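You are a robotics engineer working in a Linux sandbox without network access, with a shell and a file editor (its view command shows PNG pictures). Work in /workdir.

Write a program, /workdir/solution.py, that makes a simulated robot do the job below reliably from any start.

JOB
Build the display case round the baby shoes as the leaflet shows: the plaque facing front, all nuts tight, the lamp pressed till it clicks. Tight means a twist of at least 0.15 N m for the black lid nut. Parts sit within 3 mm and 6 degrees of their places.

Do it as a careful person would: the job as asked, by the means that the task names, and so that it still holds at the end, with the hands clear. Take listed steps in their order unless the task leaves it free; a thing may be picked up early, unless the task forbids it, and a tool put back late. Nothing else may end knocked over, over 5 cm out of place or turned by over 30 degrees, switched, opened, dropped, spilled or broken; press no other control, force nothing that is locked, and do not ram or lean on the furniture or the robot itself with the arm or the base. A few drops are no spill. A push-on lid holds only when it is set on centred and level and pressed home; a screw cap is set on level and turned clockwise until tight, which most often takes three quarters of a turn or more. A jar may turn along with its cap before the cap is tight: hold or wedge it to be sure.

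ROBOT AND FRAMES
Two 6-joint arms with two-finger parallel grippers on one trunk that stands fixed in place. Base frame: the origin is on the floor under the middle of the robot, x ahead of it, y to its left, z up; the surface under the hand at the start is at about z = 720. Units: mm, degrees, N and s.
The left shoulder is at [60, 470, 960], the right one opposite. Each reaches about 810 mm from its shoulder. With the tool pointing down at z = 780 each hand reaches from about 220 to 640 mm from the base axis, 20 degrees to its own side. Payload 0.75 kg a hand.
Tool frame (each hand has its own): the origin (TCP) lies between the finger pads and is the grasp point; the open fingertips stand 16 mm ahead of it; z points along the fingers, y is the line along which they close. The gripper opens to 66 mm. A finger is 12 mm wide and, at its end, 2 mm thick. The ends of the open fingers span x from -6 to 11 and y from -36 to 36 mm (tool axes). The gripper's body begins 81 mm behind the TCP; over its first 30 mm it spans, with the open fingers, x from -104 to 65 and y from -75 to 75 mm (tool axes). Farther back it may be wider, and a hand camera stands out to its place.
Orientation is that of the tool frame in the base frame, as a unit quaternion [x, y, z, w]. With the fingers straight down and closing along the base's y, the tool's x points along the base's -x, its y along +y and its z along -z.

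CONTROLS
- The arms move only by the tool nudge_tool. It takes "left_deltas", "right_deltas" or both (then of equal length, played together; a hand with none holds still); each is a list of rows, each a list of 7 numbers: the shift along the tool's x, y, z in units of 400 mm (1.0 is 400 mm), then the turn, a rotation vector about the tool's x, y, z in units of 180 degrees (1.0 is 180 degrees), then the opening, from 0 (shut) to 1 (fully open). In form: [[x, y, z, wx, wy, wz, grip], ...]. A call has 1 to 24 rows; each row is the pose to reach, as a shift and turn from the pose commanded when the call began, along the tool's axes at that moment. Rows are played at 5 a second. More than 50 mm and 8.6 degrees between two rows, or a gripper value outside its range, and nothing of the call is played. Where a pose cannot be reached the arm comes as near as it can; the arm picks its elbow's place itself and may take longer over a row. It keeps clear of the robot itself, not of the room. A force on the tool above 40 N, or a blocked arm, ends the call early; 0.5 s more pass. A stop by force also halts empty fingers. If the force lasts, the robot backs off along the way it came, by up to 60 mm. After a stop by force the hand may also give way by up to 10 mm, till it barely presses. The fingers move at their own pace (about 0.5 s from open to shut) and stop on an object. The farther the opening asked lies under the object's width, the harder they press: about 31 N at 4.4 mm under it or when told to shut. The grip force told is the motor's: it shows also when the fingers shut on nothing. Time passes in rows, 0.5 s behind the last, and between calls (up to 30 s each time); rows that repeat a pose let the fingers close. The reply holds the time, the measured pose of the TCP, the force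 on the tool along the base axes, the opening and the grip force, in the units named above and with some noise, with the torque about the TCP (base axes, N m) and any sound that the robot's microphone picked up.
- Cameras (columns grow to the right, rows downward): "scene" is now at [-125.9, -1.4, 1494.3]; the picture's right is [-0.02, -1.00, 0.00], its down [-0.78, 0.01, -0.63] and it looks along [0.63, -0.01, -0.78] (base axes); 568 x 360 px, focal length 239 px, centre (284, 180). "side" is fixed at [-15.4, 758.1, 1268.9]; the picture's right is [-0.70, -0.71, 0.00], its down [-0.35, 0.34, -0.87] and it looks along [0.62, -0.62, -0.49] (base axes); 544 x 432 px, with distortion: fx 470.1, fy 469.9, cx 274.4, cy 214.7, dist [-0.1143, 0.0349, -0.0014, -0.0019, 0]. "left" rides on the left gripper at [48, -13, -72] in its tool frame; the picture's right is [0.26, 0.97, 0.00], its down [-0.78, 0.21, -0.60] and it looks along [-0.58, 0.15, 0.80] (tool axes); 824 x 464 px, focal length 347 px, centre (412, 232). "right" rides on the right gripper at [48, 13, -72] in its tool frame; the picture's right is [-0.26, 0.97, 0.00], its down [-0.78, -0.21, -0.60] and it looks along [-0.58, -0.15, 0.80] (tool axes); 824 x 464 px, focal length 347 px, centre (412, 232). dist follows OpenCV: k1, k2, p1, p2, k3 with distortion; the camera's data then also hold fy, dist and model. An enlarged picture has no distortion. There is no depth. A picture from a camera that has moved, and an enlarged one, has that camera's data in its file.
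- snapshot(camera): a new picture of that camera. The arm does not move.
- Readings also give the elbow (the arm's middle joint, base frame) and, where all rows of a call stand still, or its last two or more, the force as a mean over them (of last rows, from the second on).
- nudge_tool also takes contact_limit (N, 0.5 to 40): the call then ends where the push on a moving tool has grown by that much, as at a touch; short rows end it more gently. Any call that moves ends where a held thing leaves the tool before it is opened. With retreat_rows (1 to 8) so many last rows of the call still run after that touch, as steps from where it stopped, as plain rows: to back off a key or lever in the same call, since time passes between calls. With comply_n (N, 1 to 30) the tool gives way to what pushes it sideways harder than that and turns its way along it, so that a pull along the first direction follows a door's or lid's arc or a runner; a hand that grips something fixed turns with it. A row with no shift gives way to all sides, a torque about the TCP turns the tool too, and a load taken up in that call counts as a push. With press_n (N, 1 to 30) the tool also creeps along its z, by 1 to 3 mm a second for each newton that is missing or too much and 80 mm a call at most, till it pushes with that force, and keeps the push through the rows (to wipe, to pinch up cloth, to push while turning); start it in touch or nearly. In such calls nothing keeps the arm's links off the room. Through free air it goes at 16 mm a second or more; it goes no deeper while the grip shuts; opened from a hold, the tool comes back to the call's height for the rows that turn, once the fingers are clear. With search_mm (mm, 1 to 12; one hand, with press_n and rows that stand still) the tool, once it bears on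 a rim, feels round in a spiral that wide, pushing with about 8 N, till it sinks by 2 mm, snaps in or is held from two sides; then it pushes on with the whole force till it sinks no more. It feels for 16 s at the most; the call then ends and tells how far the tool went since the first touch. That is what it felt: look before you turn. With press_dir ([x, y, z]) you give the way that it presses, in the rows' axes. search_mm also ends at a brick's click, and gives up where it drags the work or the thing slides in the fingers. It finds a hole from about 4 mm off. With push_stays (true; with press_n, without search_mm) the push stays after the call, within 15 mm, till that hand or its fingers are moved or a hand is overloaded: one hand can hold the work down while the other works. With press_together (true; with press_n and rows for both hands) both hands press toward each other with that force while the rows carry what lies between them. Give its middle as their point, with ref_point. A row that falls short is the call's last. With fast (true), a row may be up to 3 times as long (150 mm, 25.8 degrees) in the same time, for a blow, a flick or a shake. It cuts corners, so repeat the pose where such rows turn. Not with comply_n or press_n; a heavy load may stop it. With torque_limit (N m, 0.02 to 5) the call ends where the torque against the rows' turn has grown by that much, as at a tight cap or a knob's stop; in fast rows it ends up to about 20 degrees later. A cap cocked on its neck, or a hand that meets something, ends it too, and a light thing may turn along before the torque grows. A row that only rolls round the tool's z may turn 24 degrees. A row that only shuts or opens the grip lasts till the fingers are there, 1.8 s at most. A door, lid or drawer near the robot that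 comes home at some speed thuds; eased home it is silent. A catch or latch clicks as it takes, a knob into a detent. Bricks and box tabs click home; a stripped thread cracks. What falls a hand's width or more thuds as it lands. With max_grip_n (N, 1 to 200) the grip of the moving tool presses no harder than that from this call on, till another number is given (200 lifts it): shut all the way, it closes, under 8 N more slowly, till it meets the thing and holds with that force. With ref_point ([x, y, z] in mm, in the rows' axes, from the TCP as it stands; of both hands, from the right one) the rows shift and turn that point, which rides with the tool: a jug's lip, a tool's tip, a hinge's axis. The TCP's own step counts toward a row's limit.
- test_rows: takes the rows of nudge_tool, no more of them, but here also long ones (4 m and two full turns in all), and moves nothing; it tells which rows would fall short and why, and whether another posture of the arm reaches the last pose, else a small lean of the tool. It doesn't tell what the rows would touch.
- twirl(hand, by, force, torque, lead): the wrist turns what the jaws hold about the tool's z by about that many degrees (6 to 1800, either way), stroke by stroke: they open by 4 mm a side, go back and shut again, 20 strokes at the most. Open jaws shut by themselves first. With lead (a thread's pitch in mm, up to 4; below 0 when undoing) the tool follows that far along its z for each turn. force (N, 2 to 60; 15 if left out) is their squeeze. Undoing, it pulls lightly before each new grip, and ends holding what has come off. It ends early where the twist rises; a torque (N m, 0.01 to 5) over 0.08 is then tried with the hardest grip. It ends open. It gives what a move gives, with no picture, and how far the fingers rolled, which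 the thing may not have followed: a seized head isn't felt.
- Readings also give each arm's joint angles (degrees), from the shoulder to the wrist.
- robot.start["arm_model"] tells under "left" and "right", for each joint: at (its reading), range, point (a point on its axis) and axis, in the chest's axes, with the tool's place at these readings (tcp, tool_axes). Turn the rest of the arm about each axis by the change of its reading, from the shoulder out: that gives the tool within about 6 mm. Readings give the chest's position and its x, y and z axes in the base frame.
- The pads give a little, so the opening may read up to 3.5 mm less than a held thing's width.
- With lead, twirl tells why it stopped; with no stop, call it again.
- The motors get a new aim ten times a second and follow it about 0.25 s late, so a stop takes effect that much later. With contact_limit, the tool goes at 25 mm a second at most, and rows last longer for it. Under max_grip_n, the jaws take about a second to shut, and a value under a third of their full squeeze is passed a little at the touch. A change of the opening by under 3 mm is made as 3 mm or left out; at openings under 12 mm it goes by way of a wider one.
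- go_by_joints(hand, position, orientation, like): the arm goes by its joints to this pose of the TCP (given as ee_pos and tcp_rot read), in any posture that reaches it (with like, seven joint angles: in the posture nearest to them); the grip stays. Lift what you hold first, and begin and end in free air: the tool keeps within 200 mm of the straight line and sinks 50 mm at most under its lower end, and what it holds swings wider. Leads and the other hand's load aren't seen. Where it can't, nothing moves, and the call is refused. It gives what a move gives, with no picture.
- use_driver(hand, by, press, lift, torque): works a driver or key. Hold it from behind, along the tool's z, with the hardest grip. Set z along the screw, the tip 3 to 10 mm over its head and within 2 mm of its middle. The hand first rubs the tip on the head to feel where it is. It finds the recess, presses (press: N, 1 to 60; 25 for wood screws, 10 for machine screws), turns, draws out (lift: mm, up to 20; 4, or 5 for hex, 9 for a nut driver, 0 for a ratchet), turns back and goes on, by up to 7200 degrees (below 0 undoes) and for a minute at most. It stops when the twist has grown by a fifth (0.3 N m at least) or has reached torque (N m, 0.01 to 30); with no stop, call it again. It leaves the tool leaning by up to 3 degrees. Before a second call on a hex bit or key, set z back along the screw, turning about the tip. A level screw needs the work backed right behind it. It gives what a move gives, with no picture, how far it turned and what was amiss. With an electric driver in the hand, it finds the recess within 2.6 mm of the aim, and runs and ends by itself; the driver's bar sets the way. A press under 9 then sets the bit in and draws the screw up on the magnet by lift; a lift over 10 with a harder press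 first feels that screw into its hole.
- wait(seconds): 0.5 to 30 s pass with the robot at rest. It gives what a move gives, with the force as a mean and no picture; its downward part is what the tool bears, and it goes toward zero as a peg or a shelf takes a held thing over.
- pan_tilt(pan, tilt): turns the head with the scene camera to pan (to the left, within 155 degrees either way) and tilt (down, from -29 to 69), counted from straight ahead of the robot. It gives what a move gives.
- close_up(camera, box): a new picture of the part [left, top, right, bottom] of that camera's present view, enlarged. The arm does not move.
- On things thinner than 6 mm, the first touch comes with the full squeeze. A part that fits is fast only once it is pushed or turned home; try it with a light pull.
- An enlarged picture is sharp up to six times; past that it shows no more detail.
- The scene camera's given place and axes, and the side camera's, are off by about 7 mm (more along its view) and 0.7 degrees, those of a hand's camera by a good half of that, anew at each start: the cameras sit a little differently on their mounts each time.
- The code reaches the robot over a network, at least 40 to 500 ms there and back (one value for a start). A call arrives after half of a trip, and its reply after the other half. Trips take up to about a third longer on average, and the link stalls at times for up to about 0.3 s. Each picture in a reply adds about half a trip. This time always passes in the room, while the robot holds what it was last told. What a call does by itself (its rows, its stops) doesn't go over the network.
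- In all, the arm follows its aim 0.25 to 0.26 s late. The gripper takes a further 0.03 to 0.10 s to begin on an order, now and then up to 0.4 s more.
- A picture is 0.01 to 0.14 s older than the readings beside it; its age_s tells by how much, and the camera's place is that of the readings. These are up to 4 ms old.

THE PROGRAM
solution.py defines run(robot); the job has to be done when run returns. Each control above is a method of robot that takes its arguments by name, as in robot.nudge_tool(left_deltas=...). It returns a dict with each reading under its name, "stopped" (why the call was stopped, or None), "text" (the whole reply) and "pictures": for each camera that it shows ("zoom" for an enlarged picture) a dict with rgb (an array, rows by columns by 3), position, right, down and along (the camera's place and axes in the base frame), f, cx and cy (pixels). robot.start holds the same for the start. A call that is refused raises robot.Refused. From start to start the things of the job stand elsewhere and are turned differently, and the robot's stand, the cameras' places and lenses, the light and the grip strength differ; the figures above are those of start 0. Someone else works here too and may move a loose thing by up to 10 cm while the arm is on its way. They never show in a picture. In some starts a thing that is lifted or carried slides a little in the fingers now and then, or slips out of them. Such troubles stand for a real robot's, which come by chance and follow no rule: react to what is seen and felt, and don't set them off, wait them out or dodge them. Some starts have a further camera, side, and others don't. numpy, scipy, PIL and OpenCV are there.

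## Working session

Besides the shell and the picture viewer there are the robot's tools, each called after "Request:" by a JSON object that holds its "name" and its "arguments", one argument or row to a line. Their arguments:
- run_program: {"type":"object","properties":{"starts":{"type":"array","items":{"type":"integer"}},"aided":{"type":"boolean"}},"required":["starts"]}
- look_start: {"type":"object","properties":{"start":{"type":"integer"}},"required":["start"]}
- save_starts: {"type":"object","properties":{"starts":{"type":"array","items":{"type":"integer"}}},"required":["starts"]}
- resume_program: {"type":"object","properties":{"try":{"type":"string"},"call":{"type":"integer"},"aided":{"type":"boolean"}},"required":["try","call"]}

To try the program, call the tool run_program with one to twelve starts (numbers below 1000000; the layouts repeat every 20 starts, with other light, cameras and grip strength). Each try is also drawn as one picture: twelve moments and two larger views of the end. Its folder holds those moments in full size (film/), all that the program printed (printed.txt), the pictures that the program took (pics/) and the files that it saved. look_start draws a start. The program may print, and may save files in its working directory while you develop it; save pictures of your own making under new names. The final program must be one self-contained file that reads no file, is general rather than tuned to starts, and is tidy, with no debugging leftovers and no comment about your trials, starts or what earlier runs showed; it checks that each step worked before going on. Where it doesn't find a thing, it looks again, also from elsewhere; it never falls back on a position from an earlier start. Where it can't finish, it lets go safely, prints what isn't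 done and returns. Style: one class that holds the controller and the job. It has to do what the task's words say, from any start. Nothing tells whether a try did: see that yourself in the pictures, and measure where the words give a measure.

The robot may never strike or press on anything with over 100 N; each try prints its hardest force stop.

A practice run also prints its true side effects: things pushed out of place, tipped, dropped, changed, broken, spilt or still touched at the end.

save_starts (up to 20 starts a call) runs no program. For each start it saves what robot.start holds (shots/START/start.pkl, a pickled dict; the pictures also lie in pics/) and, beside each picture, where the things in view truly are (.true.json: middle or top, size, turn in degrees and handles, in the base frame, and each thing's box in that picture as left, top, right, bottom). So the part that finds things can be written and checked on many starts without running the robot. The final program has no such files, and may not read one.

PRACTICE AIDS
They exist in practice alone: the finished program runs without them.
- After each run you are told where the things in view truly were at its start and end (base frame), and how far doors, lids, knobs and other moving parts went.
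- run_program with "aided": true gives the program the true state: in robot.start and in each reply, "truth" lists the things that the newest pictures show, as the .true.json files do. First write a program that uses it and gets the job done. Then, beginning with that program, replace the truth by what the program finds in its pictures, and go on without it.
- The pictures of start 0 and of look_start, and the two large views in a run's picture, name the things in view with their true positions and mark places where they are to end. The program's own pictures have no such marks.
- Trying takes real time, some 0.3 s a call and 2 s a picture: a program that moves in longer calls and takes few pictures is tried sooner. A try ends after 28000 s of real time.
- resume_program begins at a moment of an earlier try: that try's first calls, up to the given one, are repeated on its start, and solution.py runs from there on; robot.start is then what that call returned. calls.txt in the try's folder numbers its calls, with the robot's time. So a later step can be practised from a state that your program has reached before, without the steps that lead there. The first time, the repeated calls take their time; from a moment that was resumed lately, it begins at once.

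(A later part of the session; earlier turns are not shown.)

Request:
{"name": "run_program", "arguments": {
  "starts": [352,353,354,355,356,357,358,359,360,361,362,363]
}}

```text
start 352: the program ran to its end; ended at 1482 s after 1128 calls; force stops 0; side effects: none; picture: runs/031_start352/film.png
truly, at the start (base frame, mm): baby shoe middle [453.0, -135.0, 754.0], turned -90.0 degrees; baby shoe middle [375.0, -135.0, 754.0], turned -90.0 degrees; cedar cube middle [407.0, -296.0, 742.0], turned 34.0 degrees; brass plaque middle [448.0, -265.0, 746.0], turned -90.0 degrees; grooved corner post middle [595.0, 190.0, 771.0], turned -90.0 degrees; grooved corner post middle [595.0, 130.0, 771.0], turned -90.0 degrees; grooved corner post middle [595.0, 70.0, 771.0], turned -90.0 degrees; grooved corner post middle [595.0, 10.0, 771.0], turned -90.0 degrees; green back panel middle [618.0, -170.0, 768.0], turned -90.0 degrees; long clear pane middle [583.0, -170.0, 768.0], turned -90.0 degrees; short clear pane middle [548.0, -170.0, 768.0], turned -90.0 degrees; short clear pane middle [513.0, -170.0, 768.0], turned -90.0 degrees; clear case lid middle [528.0, 380.0, 751.0], turned -90.0 degrees; black lid nut middle [378.0, 492.0, 736.0], turned -90.0 degrees; black lid nut middle [394.0, 453.0, 736.0], turned -144.0 degrees; black lid nut middle [378.0, 386.0, 736.0], turned -90.0 degrees
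truly, at the end (base frame, mm): baby shoe middle [415.0, 126.0, 772.0], turned -90.0 degrees; baby shoe middle [481.0, 125.0, 772.0], turned -90.0 degrees; cedar cube middle [475.0, 28.0, 756.0], turned 90.0 degrees; brass plaque middle [411.0, 29.0, 760.0], turned -90.0 degrees; grooved corner post middle [517.0, -6.0, 788.0], turned -90.0 degrees; grooved corner post middle [518.0, 203.0, 788.0], turned 180.0 degrees; grooved corner post middle [377.0, -5.0, 788.0], turned -90.0 degrees; grooved corner post middle [378.0, 205.0, 788.0], turned 0.0 degrees; green back panel middle [517.0, 98.0, 790.0], turned -90.0 degrees; long clear pane middle [378.0, 101.0, 790.0], turned -90.0 degrees; short clear pane middle [447.0, -6.0, 790.0], turned 179.0 degrees; short clear pane middle [449.0, 204.0, 790.0], turned 179.0 degrees; clear case lid middle [448.0, 99.0, 837.0], turned -90.0 degrees; black lid nut middle [378.0, 205.0, 839.0], turned -160.0 degrees; black lid nut middle [377.0, -5.0, 839.0], turned 152.0 degrees; black lid nut middle [517.0, -6.0, 839.0], turned 51.0 degrees
The display case is built.

start 353: the program ran to its end; ended at 1601 s after 1116 calls; force stops 0; side effects: none; picture: runs/031_start353/film.png
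truly, at the start (base frame, mm): baby shoe middle [403.0, -285.0, 754.0], turned -90.0 degrees; baby shoe middle [325.0, -285.0, 754.0], turned -90.0 degrees; cedar cube middle [313.0, -444.0, 742.0], turned 100.0 degrees; brass plaque middle [398.0, -415.0, 746.0], turned -90.0 degrees; grooved corner post middle [545.0, 40.0, 771.0], turned -90.0 degrees; grooved corner post middle [545.0, -20.0, 771.0], turned -90.0 degrees; grooved corner post middle [545.0, -80.0, 771.0], turned -90.0 degrees; grooved corner post middle [545.0, -140.0, 771.0], turned -90.0 degrees; green back panel middle [568.0, -320.0, 768.0], turned -90.0 degrees; long clear pane middle [533.0, -320.0, 768.0], turned -90.0 degrees; short clear pane middle [498.0, -320.0, 768.0], turned -90.0 degrees; short clear pane middle [463.0, -320.0, 768.0], turned -90.0 degrees; clear case lid middle [478.0, 230.0, 751.0], turned -90.0 degrees; black lid nut middle [328.0, 342.0, 736.0], turned -90.0 degrees; black lid nut middle [328.0, 289.0, 736.0], turned -90.0 degrees; black lid nut middle [311.0, 237.0, 736.0], turned -135.0 degrees
truly, at the end (base frame, mm): baby shoe middle [365.0, -23.0, 772.0], turned -90.0 degrees; baby shoe middle [429.0, -23.0, 772.0], turned -91.0 degrees; cedar cube middle [423.0, -122.0, 756.0], turned 179.0 degrees; brass plaque middle [359.0, -121.0, 760.0], turned -91.0 degrees; grooved corner post middle [469.0, 54.0, 788.0], turned -90.0 degrees; grooved corner post middle [328.0, 56.0, 788.0], turned -93.0 degrees; grooved corner post middle [325.0, -155.0, 788.0], turned 179.0 degrees; grooved corner post middle [465.0, -157.0, 788.0], turned 180.0 degrees; green back panel middle [467.0, -51.0, 790.0], turned -91.0 degrees; long clear pane middle [326.0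, -50.0, 790.0], turned -91.0 degrees; short clear pane middle [396.0, -155.0, 790.0], turned 179.0 degrees; short clear pane middle [399.0, 54.0, 790.0], turned 179.0 degrees; clear case lid middle [396.0, -51.0, 837.0], turned 89.0 degrees; black lid nut middle [465.0, -156.0, 839.0], turned 180.0 degrees; black lid nut middle [325.0, -154.0, 839.0], turned 43.0 degrees; black lid nut middle [468.0, 54.0, 839.0], turned -26.0 degrees
Setback: the base is not where it was.
The display case is built.

start 354: the program ran to its end; ended at 1464 s after 1084 calls; force stops 0; side effects: none; picture: runs/031_start354/film.png
truly, at the start (base frame, mm): baby shoe middle [403.0, -335.0, 754.0], turned -90.0 degrees; baby shoe middle [325.0, -335.0, 754.0], turned -90.0 degrees; cedar cube middle [361.0, -462.0, 742.0], turned 31.0 degrees; brass plaque middle [398.0, -465.0, 746.0], turned -90.0 degrees; grooved corner post middle [545.0, -10.0, 771.0], turned -90.0 degrees; grooved corner post middle [545.0, -70.0, 771.0], turned -90.0 degrees; grooved corner post middle [545.0, -130.0, 771.0], turned -90.0 degrees; grooved corner post middle [545.0, -190.0, 771.0], turned -90.0 degrees; green back panel middle [568.0, -370.0, 768.0], turned -90.0 degrees; long clear pane middle [533.0, -370.0, 768.0], turned -90.0 degrees; short clear pane middle [498.0, -370.0, 768.0], turned -90.0 degrees; short clear pane middle [463.0, -370.0, 768.0], turned -90.0 degrees; clear case lid middle [478.0, 180.0, 751.0], turned -90.0 degrees; black lid nut middle [328.0, 292.0, 736.0], turned -90.0 degrees; black lid nut middle [328.0, 239.0, 736.0], turned -90.0 degrees; black lid nut middle [328.0, 186.0, 736.0], turned -90.0 degrees
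truly, at the end (base frame, mm): baby shoe middle [362.0, -71.0, 772.0], turned -89.0 degrees; baby shoe middle [426.0, -69.0, 772.0], turned -89.0 degrees; cedar cube middle [423.0, -168.0, 756.0], turned 1.0 degrees; brass plaque middle [360.0, -169.0, 760.0], turned -89.0 degrees; grooved corner post middle [323.0, 7.0, 788.0], turned -90.0 degrees; grooved corner post middle [326.0, -203.0, 788.0], turned 180.0 degrees; grooved corner post middle [463.0, 9.0, 788.0], turned -89.0 degrees; grooved corner post middle [466.0, -201.0, 788.0], turned -89.0 degrees; green back panel middle [464.0, -96.0, 790.0], turned -89.0 degrees; long clear pane middle [325.0, -98.0, 790.0], turned -89.0 degrees; short clear pane middle [396.0, -202.0, 790.0], turned -179.0 degrees; short clear pane middle [393.0, 8.0, 790.0], turned 1.0 degrees; clear case lid middle [394.0, -96.0, 837.0], turned -89.0 degrees; black lid nut middle [326.0, -203.0, 839.0], turned -100.0 degrees; black lid nut middle [463.0, 9.0, 839.0], turned 37.0 degrees; black lid nut middle [323.0, 7.0, 839.0], turned -132.0 degrees
The display case is built.

start 355: the program ran to its end; ended at 1618 s after 1064 calls; force stops 0; side effects: none; picture: runs/031_start355/film.png
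truly, at the start (base frame, mm): baby shoe middle [403.0, -235.0, 754.0], turned -90.0 degrees; baby shoe middle [325.0, -235.0, 754.0], turned -90.0 degrees; cedar cube middle [365.0, -339.0, 742.0], turned 3.0 degrees; brass plaque middle [398.0, -365.0, 746.0], turned -90.0 degrees; grooved corner post middle [545.0, 90.0, 771.0], turned -90.0 degrees; grooved corner post middle [545.0, 30.0, 771.0], turned -90.0 degrees; grooved corner post middle [545.0, -30.0, 771.0], turned -90.0 degrees; grooved corner post middle [545.0, -90.0, 771.0], turned -90.0 degrees; green back panel middle [568.0, -270.0, 768.0], turned -90.0 degrees; long clear pane middle [533.0, -270.0, 768.0], turned -90.0 degrees; short clear pane middle [498.0, -270.0, 768.0], turned -90.0 degrees; short clear pane middle [463.0, -270.0, 768.0], turned -90.0 degrees; clear case lid middle [478.0, 280.0, 751.0], turned -90.0 degrees; black lid nut middle [328.0, 392.0, 736.0], turned -90.0 degrees; black lid nut middle [328.0, 339.0, 736.0], turned -90.0 degrees; black lid nut middle [328.0, 286.0, 736.0], turned -90.0 degrees
truly, at the end (base frame, mm): baby shoe middle [365.0, 26.0, 772.0], turned -91.0 degrees; baby shoe middle [429.0, 27.0, 772.0], turned -91.0 degrees; cedar cube middle [424.0, -71.0, 756.0], turned 89.0 degrees; brass plaque middle [360.0, -71.0, 760.0], turned -91.0 degrees; grooved corner post middle [467.0, 104.0, 788.0], turned 179.0 degrees; grooved corner post middle [327.0, 106.0, 788.0], turned -1.0 degrees; grooved corner post middle [326.0, -105.0, 788.0], turned 90.0 degrees; grooved corner post middle [466.0, -106.0, 788.0], turned -1.0 degrees; green back panel middle [466.0, -1.0, 790.0], turned -90.0 degrees; long clear pane middle [327.0, 0.0, 790.0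], turned -90.0 degrees; short clear pane middle [396.0, -105.0, 790.0], turned 180.0 degrees; short clear pane middle [398.0, 104.0, 790.0], turned 179.0 degrees; clear case lid middle [397.0, -1.0, 837.0], turned -91.0 degrees; black lid nut middle [466.0, -106.0, 839.0], turned -40.0 degrees; black lid nut middle [326.0, -105.0, 839.0], turned 37.0 degrees; black lid nut middle [328.0, 105.0, 839.0], turned -142.0 degrees
The display case is built.

start 356: the program ran to its end; ended at 1521 s after 1109 calls; force stops 0; side effects: none; picture: runs/031_start356/film.png
truly, at the start (base frame, mm): baby shoe middle [403.0, -335.0, 754.0], turned -90.0 degrees; baby shoe middle [325.0, -335.0, 754.0], turned -90.0 degrees; cedar cube middle [329.0, -506.0, 742.0], turned 45.0 degrees; brass plaque middle [398.0, -465.0, 746.0], turned -90.0 degrees; grooved corner post middle [545.0, -10.0, 771.0], turned -90.0 degrees; grooved corner post middle [545.0, -70.0, 771.0], turned -90.0 degrees; grooved corner post middle [545.0, -130.0, 771.0], turned -90.0 degrees; grooved corner post middle [545.0, -190.0, 771.0], turned -90.0 degrees; green back panel middle [568.0, -370.0, 768.0], turned -90.0 degrees; long clear pane middle [533.0, -370.0, 768.0], turned -90.0 degrees; short clear pane middle [498.0, -370.0, 768.0], turned -90.0 degrees; short clear pane middle [463.0, -370.0, 768.0], turned -90.0 degrees; clear case lid middle [478.0, 180.0, 751.0], turned -90.0 degrees; black lid nut middle [328.0, 292.0, 736.0], turned -90.0 degrees; black lid nut middle [328.0, 239.0, 736.0], turned -90.0 degrees; black lid nut middle [328.0, 186.0, 736.0], turned -90.0 degrees
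truly, at the end (base frame, mm): baby shoe middle [363.0, -73.0, 772.0], turned -90.0 degrees; baby shoe middle [427.0, -74.0, 772.0], turned -90.0 degrees; cedar cube middle [423.0, -171.0, 756.0], turned 180.0 degrees; brass plaque middle [359.0, -170.0, 760.0], turned -91.0 degrees; grooved corner post middle [326.0, 6.0, 788.0], turned -90.0 degrees; grooved corner post middle [325.0, -204.0, 788.0], turned 88.0 degrees; grooved corner post middle [466.0, 5.0, 788.0], turned -89.0 degrees; grooved corner post middle [465.0, -205.0, 788.0], turned -90.0 degrees; green back panel middle [466.0, -100.0, 790.0], turned -90.0 degrees; long clear pane middle [326.0, -99.0, 790.0], turned -90.0 degrees; short clear pane middle [395.0, -205.0, 790.0], turned 180.0 degrees; short clear pane middle [397.0, 5.0, 790.0], turned 180.0 degrees; clear case lid middle [396.0, -100.0, 837.0], turned -90.0 degrees; black lid nut middle [466.0, 5.0, 839.0], turned 20.0 degrees; black lid nut middle [326.0, 6.0, 839.0], turned -136.0 degrees; black lid nut middle [325.0, -204.0, 839.0], turned 31.0 degrees
Setback: the shoe does not sit in its place.
The display case is built.

start 357: the program ran to its end; ended at 1663 s after 1105 calls; force stops 0; side effects: none; picture: runs/031_start357/film.png
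truly, at the start (base frame, mm): baby shoe middle [353.0, -235.0, 754.0], turned -90.0 degrees; baby shoe middle [275.0, -235.0, 754.0], turned -90.0 degrees; cedar cube middle [468.0, -130.0, 742.0], turned -86.0 degrees; brass plaque middle [348.0, -365.0, 746.0], turned -90.0 degrees; grooved corner post middle [495.0, 90.0, 771.0], turned -90.0 degrees; grooved corner post middle [495.0, 30.0, 771.0], turned -90.0 degrees; grooved corner post middle [495.0, -30.0, 771.0], turned -90.0 degrees; grooved corner post middle [495.0, -90.0, 771.0], turned -90.0 degrees; green back panel middle [518.0, -270.0, 768.0], turned -90.0 degrees; long clear pane middle [483.0, -270.0, 768.0], turned -90.0 degrees; short clear pane middle [448.0, -270.0, 768.0], turned -90.0 degrees; short clear pane middle [413.0, -270.0, 768.0], turned -90.0 degrees; clear case lid middle [428.0, 280.0, 751.0], turned -90.0 degrees; black lid nut middle [278.0, 392.0, 736.0], turned -90.0 degrees; black lid nut middle [278.0, 339.0, 736.0], turned -90.0 degrees; black lid nut middle [278.0, 286.0, 736.0], turned -90.0 degrees
truly, at the end (base frame, mm): baby shoe middle [313.0, 29.0, 772.0], turned -90.0 degrees; baby shoe middle [377.0, 29.0, 772.0], turned -90.0 degrees; cedar cube middle [374.0, -69.0, 756.0], turned 90.0 degrees; brass plaque middle [310.0, -70.0, 760.0], turned -90.0 degrees; grooved corner post middle [415.0, 107.0, 788.0], turned 91.0 degrees; grooved corner post middle [275.0, 107.0, 788.0], turned 88.0 degrees; grooved corner post middle [276.0, -104.0, 788.0], turned 90.0 degrees; grooved corner post middle [415.0, -103.0, 788.0], turned 90.0 degrees; green back panel middle [415.0, 2.0, 790.0], turned 90.0 degrees; long clear pane middle [275.0, 1.0, 790.0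], turned -90.0 degrees; short clear pane middle [346.0, -103.0, 790.0], turned -180.0 degrees; short clear pane middle [345.0, 106.0, 790.0], turned -180.0 degrees; clear case lid middle [346.0, 1.0, 837.0], turned -90.0 degrees; black lid nut middle [416.0, -103.0, 839.0], turned 4.0 degrees; black lid nut middle [276.0, -103.0, 839.0], turned 46.0 degrees; black lid nut middle [275.0, 107.0, 839.0], turned -132.0 degrees
The display case is built.

start 358: the program ran to its end; ended at 1608 s after 1220 calls; force stops 0; side effects: none; picture: runs/031_start358/film.png
truly, at the start (base frame, mm): baby shoe middle [453.0, -185.0, 754.0], turned -90.0 degrees; baby shoe middle [375.0, -185.0, 754.0], turned -90.0 degrees; cedar cube middle [510.0, -334.0, 742.0], turned 21.0 degrees; brass plaque middle [448.0, -315.0, 746.0], turned -90.0 degrees; grooved corner post middle [595.0, 140.0, 771.0], turned -90.0 degrees; grooved corner post middle [595.0, 80.0, 771.0], turned -90.0 degrees; grooved corner post middle [595.0, 20.0, 771.0], turned -90.0 degrees; grooved corner post middle [595.0, -40.0, 771.0], turned -90.0 degrees; green back panel middle [618.0, -220.0, 768.0], turned -90.0 degrees; long clear pane middle [583.0, -220.0, 768.0], turned -90.0 degrees; short clear pane middle [548.0, -220.0, 768.0], turned -90.0 degrees; short clear pane middle [513.0, -220.0, 768.0], turned -90.0 degrees; clear case lid middle [528.0, 330.0, 751.0], turned -90.0 degrees; black lid nut middle [367.0, 459.0, 736.0], turned 21.0 degrees; black lid nut middle [383.0, 398.0, 736.0], turned 100.0 degrees; black lid nut middle [365.0, 352.0, 736.0], turned 19.0 degrees
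truly, at the end (base frame, mm): baby shoe middle [413.0, 77.0, 772.0], turned -90.0 degrees; baby shoe middle [480.0, 77.0, 772.0], turned -89.0 degrees; cedar cube middle [476.0, -19.0, 756.0], turned -89.0 degrees; brass plaque middle [412.0, -19.0, 760.0], turned -89.0 degrees; grooved corner post middle [518.0, -53.0, 788.0], turned -88.0 degrees; grooved corner post middle [515.0, 158.0, 788.0], turned 180.0 degrees; grooved corner post middle [375.0, 156.0, 788.0], turned -89.0 degrees; grooved corner post middle [378.0, -55.0, 788.0], turned -89.0 degrees; green back panel middle [516.0, 52.0, 790.0], turned -89.0 degrees; long clear pane middle [376.0, 50.0, 790.0], turned -89.0 degrees; short clear pane middle [449.0, -53.0, 790.0], turned -179.0 degrees; short clear pane middle [446.0, 157.0, 790.0], turned -179.0 degrees; clear case lid middle [447.0, 51.0, 837.0], turned -89.0 degrees; black lid nut middle [378.0, -54.0, 839.0], turned 78.0 degrees; black lid nut middle [518.0, -53.0, 839.0], turned -118.0 degrees; black lid nut middle [375.0, 156.0, 839.0], turned -35.0 degrees
Setback: the shoe does not sit in its place.
Setback: the shoe slipped out of the fingers.
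Setback: the green panel slipped out of the fingers.
The display case is built.

start 359: the program ran to its end; ended at 1878 s after 1133 calls; force stops 0; side effects: none; picture: runs/031_start359/film.png
truly, at the start (base frame, mm): baby shoe middle [453.0, -185.0, 754.0], turned -90.0 degrees; baby shoe middle [375.0, -185.0, 754.0], turned -90.0 degrees; cedar cube middle [296.0, -295.0, 732.0], turned 68.0 degrees; brass plaque middle [448.0, -315.0, 746.0], turned -90.0 degrees; grooved corner post middle [595.0, 140.0, 771.0], turned -90.0 degrees; grooved corner post middle [595.0, 80.0, 771.0], turned -90.0 degrees; grooved corner post middle [595.0, 20.0, 771.0], turned -90.0 degrees; grooved corner post middle [595.0, -40.0, 771.0], turned -90.0 degrees; green back panel middle [618.0, -220.0, 768.0], turned -90.0 degrees; long clear pane middle [583.0, -220.0, 768.0], turned -90.0 degrees; short clear pane middle [548.0, -220.0, 768.0], turned -90.0 degrees; short clear pane middle [513.0, -220.0, 768.0], turned -90.0 degrees; clear case lid middle [528.0, 330.0, 751.0], turned -90.0 degrees; black lid nut middle [378.0, 442.0, 736.0], turned -90.0 degrees; black lid nut middle [378.0, 389.0, 736.0], turned -90.0 degrees; black lid nut middle [395.0, 333.0, 736.0], turned 71.0 degrees
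truly, at the end (base frame, mm): baby shoe middle [414.0, 77.0, 772.0], turned -90.0 degrees; baby shoe middle [479.0, 77.0, 772.0], turned -90.0 degrees; cedar cube middle [474.0, -21.0, 756.0], turned -90.0 degrees; brass plaque middle [411.0, -21.0, 760.0], turned -90.0 degrees; grooved corner post middle [517.0, 155.0, 788.0], turned 180.0 degrees; grooved corner post middle [377.0, -55.0, 788.0], turned 180.0 degrees; grooved corner post middle [377.0, 155.0, 788.0], turned -91.0 degrees; grooved corner post middle [517.0, -55.0, 788.0], turned 0.0 degrees; green back panel middle [516.0, 50.0, 790.0], turned -90.0 degrees; long clear pane middle [376.0, 50.0, 790.0], turned -90.0 degrees; short clear pane middle [447.0, -54.0, 790.0], turned 180.0 degrees; short clear pane middle [447.0, 155.0, 790.0], turned 180.0 degrees; clear case lid middle [446.0, 50.0, 837.0], turned -90.0 degrees; black lid nut middle [377.0, 155.0, 839.0], turned -172.0 degrees; black lid nut middle [516.0, -55.0, 839.0], turned 26.0 degrees; black lid nut middle [376.0, -55.0, 839.0], turned -145.0 degrees
The display case is built.

start 360: the program ran to its end; ended at 1699 s after 1202 calls; force stops 0; side effects: none; picture: runs/031_start360/film.png
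truly, at the start (base frame, mm): baby shoe middle [503.0, -135.0, 754.0], turned -90.0 degrees; baby shoe middle [425.0, -135.0, 754.0], turned -90.0 degrees; cedar cube middle [548.0, -289.0, 742.0], turned 58.0 degrees; brass plaque middle [498.0, -265.0, 746.0], turned -90.0 degrees; grooved corner post middle [645.0, 190.0, 771.0], turned -90.0 degrees; grooved corner post middle [645.0, 130.0, 771.0], turned -90.0 degrees; grooved corner post middle [645.0, 70.0, 771.0], turned -90.0 degrees; grooved corner post middle [645.0, 10.0, 771.0], turned -90.0 degrees; green back panel middle [668.0, -170.0, 768.0], turned -90.0 degrees; long clear pane middle [633.0, -170.0, 768.0], turned -90.0 degrees; short clear pane middle [598.0, -170.0, 768.0], turned -90.0 degrees; short clear pane middle [563.0, -170.0, 768.0], turned -90.0 degrees; clear case lid middle [578.0, 380.0, 751.0], turned -90.0 degrees; black lid nut middle [428.0, 492.0, 736.0], turned -90.0 degrees; black lid nut middle [428.0, 439.0, 736.0], turned -90.0 degrees; black lid nut middle [428.0, 386.0, 736.0], turned -90.0 degrees
truly, at the end (base frame, mm): baby shoe middle [467.0, 124.0, 772.0], turned -91.0 degrees; baby shoe middle [529.0, 124.0, 772.0], turned -90.0 degrees; cedar cube middle [523.0, 27.0, 756.0], turned 89.0 degrees; brass plaque middle [460.0, 28.0, 760.0], turned -91.0 degrees; grooved corner post middle [569.0, 202.0, 788.0], turned 179.0 degrees; grooved corner post middle [425.0, -5.0, 788.0], turned -92.0 degrees; grooved corner post middle [564.0, -8.0, 788.0], turned -90.0 degrees; grooved corner post middle [429.0, 205.0, 788.0], turned -1.0 degrees; green back panel middle [566.0, 97.0, 790.0], turned -91.0 degrees; long clear pane middle [428.0, 100.0, 790.0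], turned -91.0 degrees; short clear pane middle [495.0, -7.0, 790.0], turned 179.0 degrees; short clear pane middle [499.0, 203.0, 790.0], turned -1.0 degrees; clear case lid middle [497.0, 99.0, 837.0], turned -91.0 degrees; black lid nut middle [429.0, 205.0, 839.0], turned -148.0 degrees; black lid nut middle [424.0, -5.0, 839.0], turned -28.0 degrees; black lid nut middle [564.0, -8.0, 839.0], turned 7.0 degrees
Setback: the cube is not where it was.
The display case is built.

start 361: the program ran to its end; ended at 1566 s after 1235 calls; force stops 0; side effects: none; picture: runs/031_start361/film.png
truly, at the start (base frame, mm): baby shoe middle [353.0, -335.0, 754.0], turned -90.0 degrees; baby shoe middle [275.0, -335.0, 754.0], turned -90.0 degrees; cedar cube middle [312.0, -487.0, 742.0], turned -80.0 degrees; brass plaque middle [348.0, -465.0, 746.0], turned -90.0 degrees; grooved corner post middle [495.0, -10.0, 771.0], turned -90.0 degrees; grooved corner post middle [495.0, -70.0, 771.0], turned -90.0 degrees; grooved corner post middle [495.0, -130.0, 771.0], turned -90.0 degrees; grooved corner post middle [495.0, -190.0, 771.0], turned -90.0 degrees; green back panel middle [518.0, -370.0, 768.0], turned -90.0 degrees; long clear pane middle [483.0, -370.0, 768.0], turned -90.0 degrees; short clear pane middle [448.0, -370.0, 768.0], turned -90.0 degrees; short clear pane middle [413.0, -370.0, 768.0], turned -90.0 degrees; clear case lid middle [428.0, 180.0, 751.0], turned -90.0 degrees; black lid nut middle [278.0, 292.0, 736.0], turned -90.0 degrees; black lid nut middle [278.0, 239.0, 736.0], turned -90.0 degrees; black lid nut middle [278.0, 186.0, 736.0], turned -90.0 degrees
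truly, at the end (base frame, mm): baby shoe middle [315.0, -75.0, 772.0], turned -91.0 degrees; baby shoe middle [379.0, -74.0, 772.0], turned -91.0 degrees; cedar cube middle [374.0, -172.0, 756.0], turned -1.0 degrees; brass plaque middle [311.0, -171.0, 760.0], turned -91.0 degrees; grooved corner post middle [279.0, 5.0, 788.0], turned -180.0 degrees; grooved corner post middle [277.0, -205.0, 788.0], turned 89.0 degrees; grooved corner post middle [419.0, 4.0, 788.0], turned -89.0 degrees; grooved corner post middle [416.0, -207.0, 788.0], turned -90.0 degrees; green back panel middle [417.0, -101.0, 790.0], turned -91.0 degrees; long clear pane middle [278.0, -100.0, 790.0], turned 89.0 degrees; short clear pane middle [347.0, -206.0, 790.0], turned 179.0 degrees; short clear pane middle [349.0, 4.0, 790.0], turned 179.0 degrees; clear case lid middle [347.0, -101.0, 837.0], turned 89.0 degrees; black lid nut middle [419.0, 4.0, 839.0], turned 37.0 degrees; black lid nut middle [361.0, 200.0, 736.0], turned -97.0 degrees; black lid nut middle [276.0, -205.0, 839.0], turned -104.0 degrees
Setback: the long pane does not go in.
Setback: the fingers do not get round the nut.
Setback: the nut is not where it was.
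Setback: no nut is found within reach.
Setback: no nut is found within reach.
Setback: no nut is found within reach.
Setback: no nut is found within reach.
Setback: no nut is found within reach.
Giving up: no nut is found within reach.
Not done: nut, lamp.

start 362: the program ran to its end; ended at 1585 s after 1081 calls; force stops 0; side effects: none; picture: runs/031_start362/film.png
truly, at the start (base frame, mm): baby shoe middle [403.0, -135.0, 754.0], turned -90.0 degrees; baby shoe middle [325.0, -135.0, 754.0], turned -90.0 degrees; cedar cube middle [512.0, -348.0, 732.0], turned -161.0 degrees; brass plaque middle [398.0, -265.0, 746.0], turned -90.0 degrees; grooved corner post middle [545.0, 190.0, 771.0], turned -90.0 degrees; grooved corner post middle [545.0, 130.0, 771.0], turned -90.0 degrees; grooved corner post middle [545.0, 70.0, 771.0], turned -90.0 degrees; grooved corner post middle [545.0, 10.0, 771.0], turned -90.0 degrees; green back panel middle [568.0, -170.0, 768.0], turned -90.0 degrees; long clear pane middle [533.0, -170.0, 768.0], turned -90.0 degrees; short clear pane middle [498.0, -170.0, 768.0], turned -90.0 degrees; short clear pane middle [463.0, -170.0, 768.0], turned -90.0 degrees; clear case lid middle [478.0, 380.0, 751.0], turned -90.0 degrees; black lid nut middle [312.0, 496.0, 736.0], turned -107.0 degrees; black lid nut middle [328.0, 439.0, 736.0], turned -90.0 degrees; black lid nut middle [328.0, 386.0, 736.0], turned -90.0 degrees
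truly, at the end (base frame, mm): baby shoe middle [353.0, 128.0, 772.0], turned -93.0 degrees; baby shoe middle [419.0, 124.0, 772.0], turned -93.0 degrees; cedar cube middle [409.0, 27.0, 756.0], turned 35.0 degrees; brass plaque middle [344.0, 30.0, 760.0], turned -93.0 degrees; grooved corner post middle [448.0, -10.0, 788.0], turned -93.0 degrees; grooved corner post middle [461.0, 200.0, 788.0], turned 87.0 degrees; grooved corner post middle [308.0, -1.0, 788.0], turned -94.0 degrees; grooved corner post middle [321.0, 209.0, 788.0], turned 87.0 degrees; green back panel middle [454.0, 95.0, 790.0], turned -93.0 degrees; long clear pane middle [315.0, 104.0, 790.0], turned -94.0 degrees; short clear pane middle [378.0, -6.0, 790.0], turned -3.0 degrees; short clear pane middle [391.0, 204.0, 790.0], turned 176.0 degrees; clear case lid middle [384.0, 101.0, 837.0], turned -93.0 degrees; black lid nut middle [321.0, 209.0, 839.0], turned -178.0 degrees; black lid nut middle [308.0, -1.0, 839.0], turned 180.0 degrees; black lid nut middle [460.0, 200.0, 839.0], turned -149.0 degrees
Setback: the short pane slipped out of the fingers.
The display case is built.

start 363: the program ran to its end; ended at 1581 s after 1129 calls; force stops 0; side effects: none; picture: runs/031_start363/film.png
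truly, at the start (base frame, mm): baby shoe middle [437.0, -237.0, 754.0], turned 88.0 degrees; baby shoe middle [375.0, -235.0, 754.0], turned -90.0 degrees; cedar cube middle [510.0, -446.0, 732.0], turned 17.0 degrees; brass plaque middle [448.0, -365.0, 746.0], turned -90.0 degrees; grooved corner post middle [595.0, 90.0, 771.0], turned -90.0 degrees; grooved corner post middle [595.0, 30.0, 771.0], turned -90.0 degrees; grooved corner post middle [595.0, -30.0, 771.0], turned -90.0 degrees; grooved corner post middle [595.0, -90.0, 771.0], turned -90.0 degrees; green back panel middle [618.0, -270.0, 768.0], turned -90.0 degrees; long clear pane middle [583.0, -270.0, 768.0], turned -90.0 degrees; short clear pane middle [548.0, -270.0, 768.0], turned -90.0 degrees; short clear pane middle [513.0, -270.0, 768.0], turned -90.0 degrees; clear case lid middle [528.0, 280.0, 751.0], turned -90.0 degrees; black lid nut middle [378.0, 392.0, 736.0], turned -90.0 degrees; black lid nut middle [378.0, 339.0, 736.0], turned -90.0 degrees; black lid nut middle [378.0, 286.0, 736.0], turned -90.0 degrees
truly, at the end (base frame, mm): baby shoe middle [480.0, 27.0, 772.0], turned -91.0 degrees; baby shoe middle [417.0, 27.0, 772.0], turned -91.0 degrees; cedar cube middle [475.0, -72.0, 756.0], turned 0.0 degrees; brass plaque middle [411.0, -71.0, 760.0], turned -91.0 degrees; grooved corner post middle [519.0, 104.0, 788.0], turned 180.0 degrees; grooved corner post middle [377.0, -105.0, 788.0], turned 179.0 degrees; grooved corner post middle [379.0, 106.0, 788.0], turned 0.0 degrees; grooved corner post middle [517.0, -105.0, 788.0], turned 0.0 degrees; green back panel middle [518.0, 0.0, 790.0], turned -90.0 degrees; long clear pane middle [378.0, 1.0, 790.0],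 turned -90.0 degrees; short clear pane middle [448.0, -105.0, 790.0], turned 180.0 degrees; short clear pane middle [449.0, 105.0, 790.0], turned 0.0 degrees; clear case lid middle [448.0, -1.0, 837.0], turned 90.0 degrees; black lid nut middle [377.0, -105.0, 839.0], turned -1.0 degrees; black lid nut middle [379.0, 105.0, 839.0], turned -151.0 degrees; black lid nut middle [519.0, 104.0, 839.0], turned 55.0 degrees
The display case is built.
```

```bash
cd /workdir && grep -nE "SETBACK|PLAN|found|TURN|released|DROP|ESCAPE|FAIL" runs/031_start361/log.txt | tail -50; python3 dev/lean.py 031
```

```text
67:[82 t132] PLAN shoe [-32.  26.  -3.] right tilt 0.0 hold [ 0.  0. 14.] cost 1.64  
90:[107 t156] released [-1.  -1.6 -0.  -0.4 -0.5 -0.3]
91:[107 t156] PLAN cube [ 28. -71.  -8.] right tilt -10.0 hold [ 0.  0. 18.] cost 0.89  
111:[132 t181] released [-0.1 -0.   0.4  0.6 -0.5 -0.2]
112:[132 t181] PLAN plaque [-36. -71.  -8.] right tilt -20.0 hold [ 0.   0.  22.9] cost 0.63  
131:[157 t205] released [ 0.4 -0.2 -1.2  0.1 -0.4 -0.2]
132:[157 t205] PLAN post [  70.  -105.    -5.2] right tilt 0.0 hold [ 0.  0. 55.] cost 0.12  
163:[194 t241] released [ 0.7 -0.7 -0.9 -0.   0.3  0.1]
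164:[194 t241] PLAN post [ 70.  105.   -5.2] right tilt -15.0 hold [ 0.   0.  56.5] cost 0.72  
200:[231 t278] released [ 0.5  0.1 -0.3 -0.   0.2  0.2]
201:[231 t278] PLAN post [ -70.  -105.    -5.2] right tilt -10.0 hold [ 0.  0. 56.] cost 0.4  
243:[269 t316] released [-0.4 -0.1 -0.7 -0.1  0.1  0.1]
244:[269 t316] PLAN post [-70.  105.   -5.2] right tilt -25.0 hold [ 0.   0.  57.3] cost 1.33  
280:[309 t364] released [ 0.5  0.1 -2.2 -0.3  0.1 -0.1]
281:[309 t364] PLAN green panel [70.  0.  0.] right tilt 0.0 hold [ 0.  0. 57.] cost 0.2  
428:[380 t410] released [-0.   2.1 -0.2  0.2 -0.1  0. ]
429:[380 t410] PLAN short pane [  0. 105.   0.] right tilt 0.0 hold [ 0.  0. 57.] cost 0.33  
607:[447 t460] released [ 0.1  0.2  0.1  0.9  0.2 -0.5]
608:[447 t460] PLAN short pane [   0. -105.    0.] right tilt 0.0 hold [ 0.  0. 57.] cost 0.2  
747:[514 t511] released [-0.5 -0.7 -0.5 -0.1  0.  -0.2]
748:[514 t511] PLAN long pane [-70.   0.   0.] right tilt 0.0 hold [ 0.  0. 57.] cost 0.18  
1257:[725 t636] SETBACK the long pane does not go in
1297:[754 t660] PLAN long pane [-70.   0.   0.] right tilt 0.0 hold [ 0.  0. 57.] cost 0.38  
1462:[820 t706] released [0.4 0.3 0.1 0.3 0.4 0.1]
1463:[820 t706] PLAN lid [ 0.   0.  76.5] left tilt -20.0 hold [ 0.   0.  14.4] cost 1.23  
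1493:[850 t741] released [-0.4  0.2  0.7 -0.  -0.  -0.1]
1494:[850 t741] PLAN nut [  70.  -105.    81.5] right tilt 20.0 hold [0.  0.  9.4] cost 3.84  
1519:[881 t799] released [-0.1 -0.   4.6 -0.2 -0.2  0. ]
1520:[881 t799] TURN right tilt -0.0 rows 20
1616:[956 t962] PLAN nut [ 70.  105.   81.5] left tilt -10.0 hold [0.  0.  8.5] cost 2.44  
1642:[986 t996] released [ 0.2  0.5  3.5  0.3 -0.1 -0. ]
1643:[986 t996] TURN right tilt -20.0 rows 20
1652:[996 t1011] SETBACK the fingers do not get round the nut
1656:[1000 t1017] TURN left tilt -20.0 rows 20
1724:[1075 t1170] PLAN nut [ -70.  -105.    81.5] left tilt -40.0 hold [ 0.   0.  10.4] cost 4.8  
1726:[1077 t1203] SETBACK the nut is not where it was
1729:[1087 t1208] found nut [ 10.4 301.5 -22.1] [-0. -0.  1.] [0. 1. 0.] scene 0.95 32.86 False
1730:[1087 t1208] PLAN nut [ -70.  -105.    81.5] left tilt -40.0 hold [ 0.   0.  10.4] cost 4.79  
1763:[1132 t1293] released [-0.5 -0.8  3.9 -0.5  0.2  0.2]
1764:[1132 t1293] TURN right tilt -0.0 rows 20
1824:[1201 t1452] SETBACK no nut is found within reach
1827:[1211 t1481] found nut [  9.9 301.3 -22. ] [-0. -0.  1.] [0. 1. 0.] scene 0.95 32.86 False
1828:[1211 t1481] SETBACK no nut is found within reach
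1831:[1219 t1481] found nut [ 10.  301.3 -22. ] [-0. -0.  1.] [0. 1. 0.] scene 0.95 32.88 False
1832:[1219 t1481] SETBACK no nut is found within reach
1835:[1227 t1481] found nut [ 10.  301.3 -22.1] [-0. -0.  1.] [0. 1. 0.] scene 0.95 32.81 False
1836:[1227 t1481] SETBACK no nut is found within reach
1839:[1235 t1481] found nut [ 10.  301.3 -22.1] [-0.  0.  1.] [ 0.  1. -0.] scene 0.95 32.86 False
1840:[1235 t1481] SETBACK no nut is found within reach
1841:[1235 t1481] FAIL no nut is found within reach
031_start352 183:-0.1 198:-0.0 201:-0.1 214:-0.1 ... -0.1 -0.1 -0.1 -0.1 -0.1 -0.1 -0.1 0.0 0.0 -0.1 yaw 0.2
031_start353 163:-0.8 178:-0.8 181:-0.7 197:-0.7 ... -0.8 -0.7 -0.7 -0.7 -0.6 -0.8 -0.7 -0.7 -0.6 -0.5 yaw -0.8
031_start354 1121:-0.2 1124:-0.2 1134:-0.3 1138:-0.1 ... -0.2 -0.2 -0.3 -0.1 yaw 1.3
031_start355 155:-0.4 171:-0.6 174:-0.7 188:-0.5 ... -0.5 -0.5 -0.5 -0.5 -0.5 -0.4 -0.4 -0.5 -0.4 -0.5 yaw -0.8
031_start356 205:-0.1 219:-0.1 223:-0.1 236:-0.1 ... -0.1 -0.0 0.0 -0.0 -0.0 -0.2 -0.1 -0.0 -0.0 0.0 yaw -0.8
031_start357 194:-0.3 210:-0.5 213:-0.5 226:-0.5 ... -0.5 -0.5 -0.4 -0.5 -0.6 -0.6 -0.5 -0.5 -0.4 -0.4 yaw 0.1
031_start358 229:0.2 232:0.2 240:0.3 246:0.2 ... 0.2 0.2 0.2 0.1 -0.0 0.0 0.1 0.2 0.2 0.3 yaw 1.0
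031_start359 162:0.1 177:-0.1 180:0.1 193:0.0 ... -0.0 0.2 0.1 0.0 -0.1 -0.0 -0.1 -0.1 -0.0 -0.0 yaw -0.1
031_start360 102:-0.6 237:0.2 251:0.0 255:-0.1 ... 0.1 0.2 0.2 0.1 0.0 -0.1 0.1 0.1 -0.0 0.0 yaw -0.7
031_start361 192:-0.6 196:-0.4 209:-0.3 219:-0.3 ... -0.3 -0.4 -0.4 -0.4 -0.5 -0.5 -0.4 -0.3 -0.3 -0.2 yaw -0.5
031_start362 172:-0.1 175:-0.2 186:-0.4 191:-0.4 ... -0.4 -0.4 -0.3 -0.3 -0.3 -0.3 -0.2 0.0 -0.2 -0.1 yaw -3.4
031_start363 175:-0.7 178:-0.7 195:-0.7 205:-0.7 ... -0.7 -0.6 -0.7 -0.7 -0.7 -0.6 -0.6 -0.7 -0.6 -0.6 yaw -0.9
```

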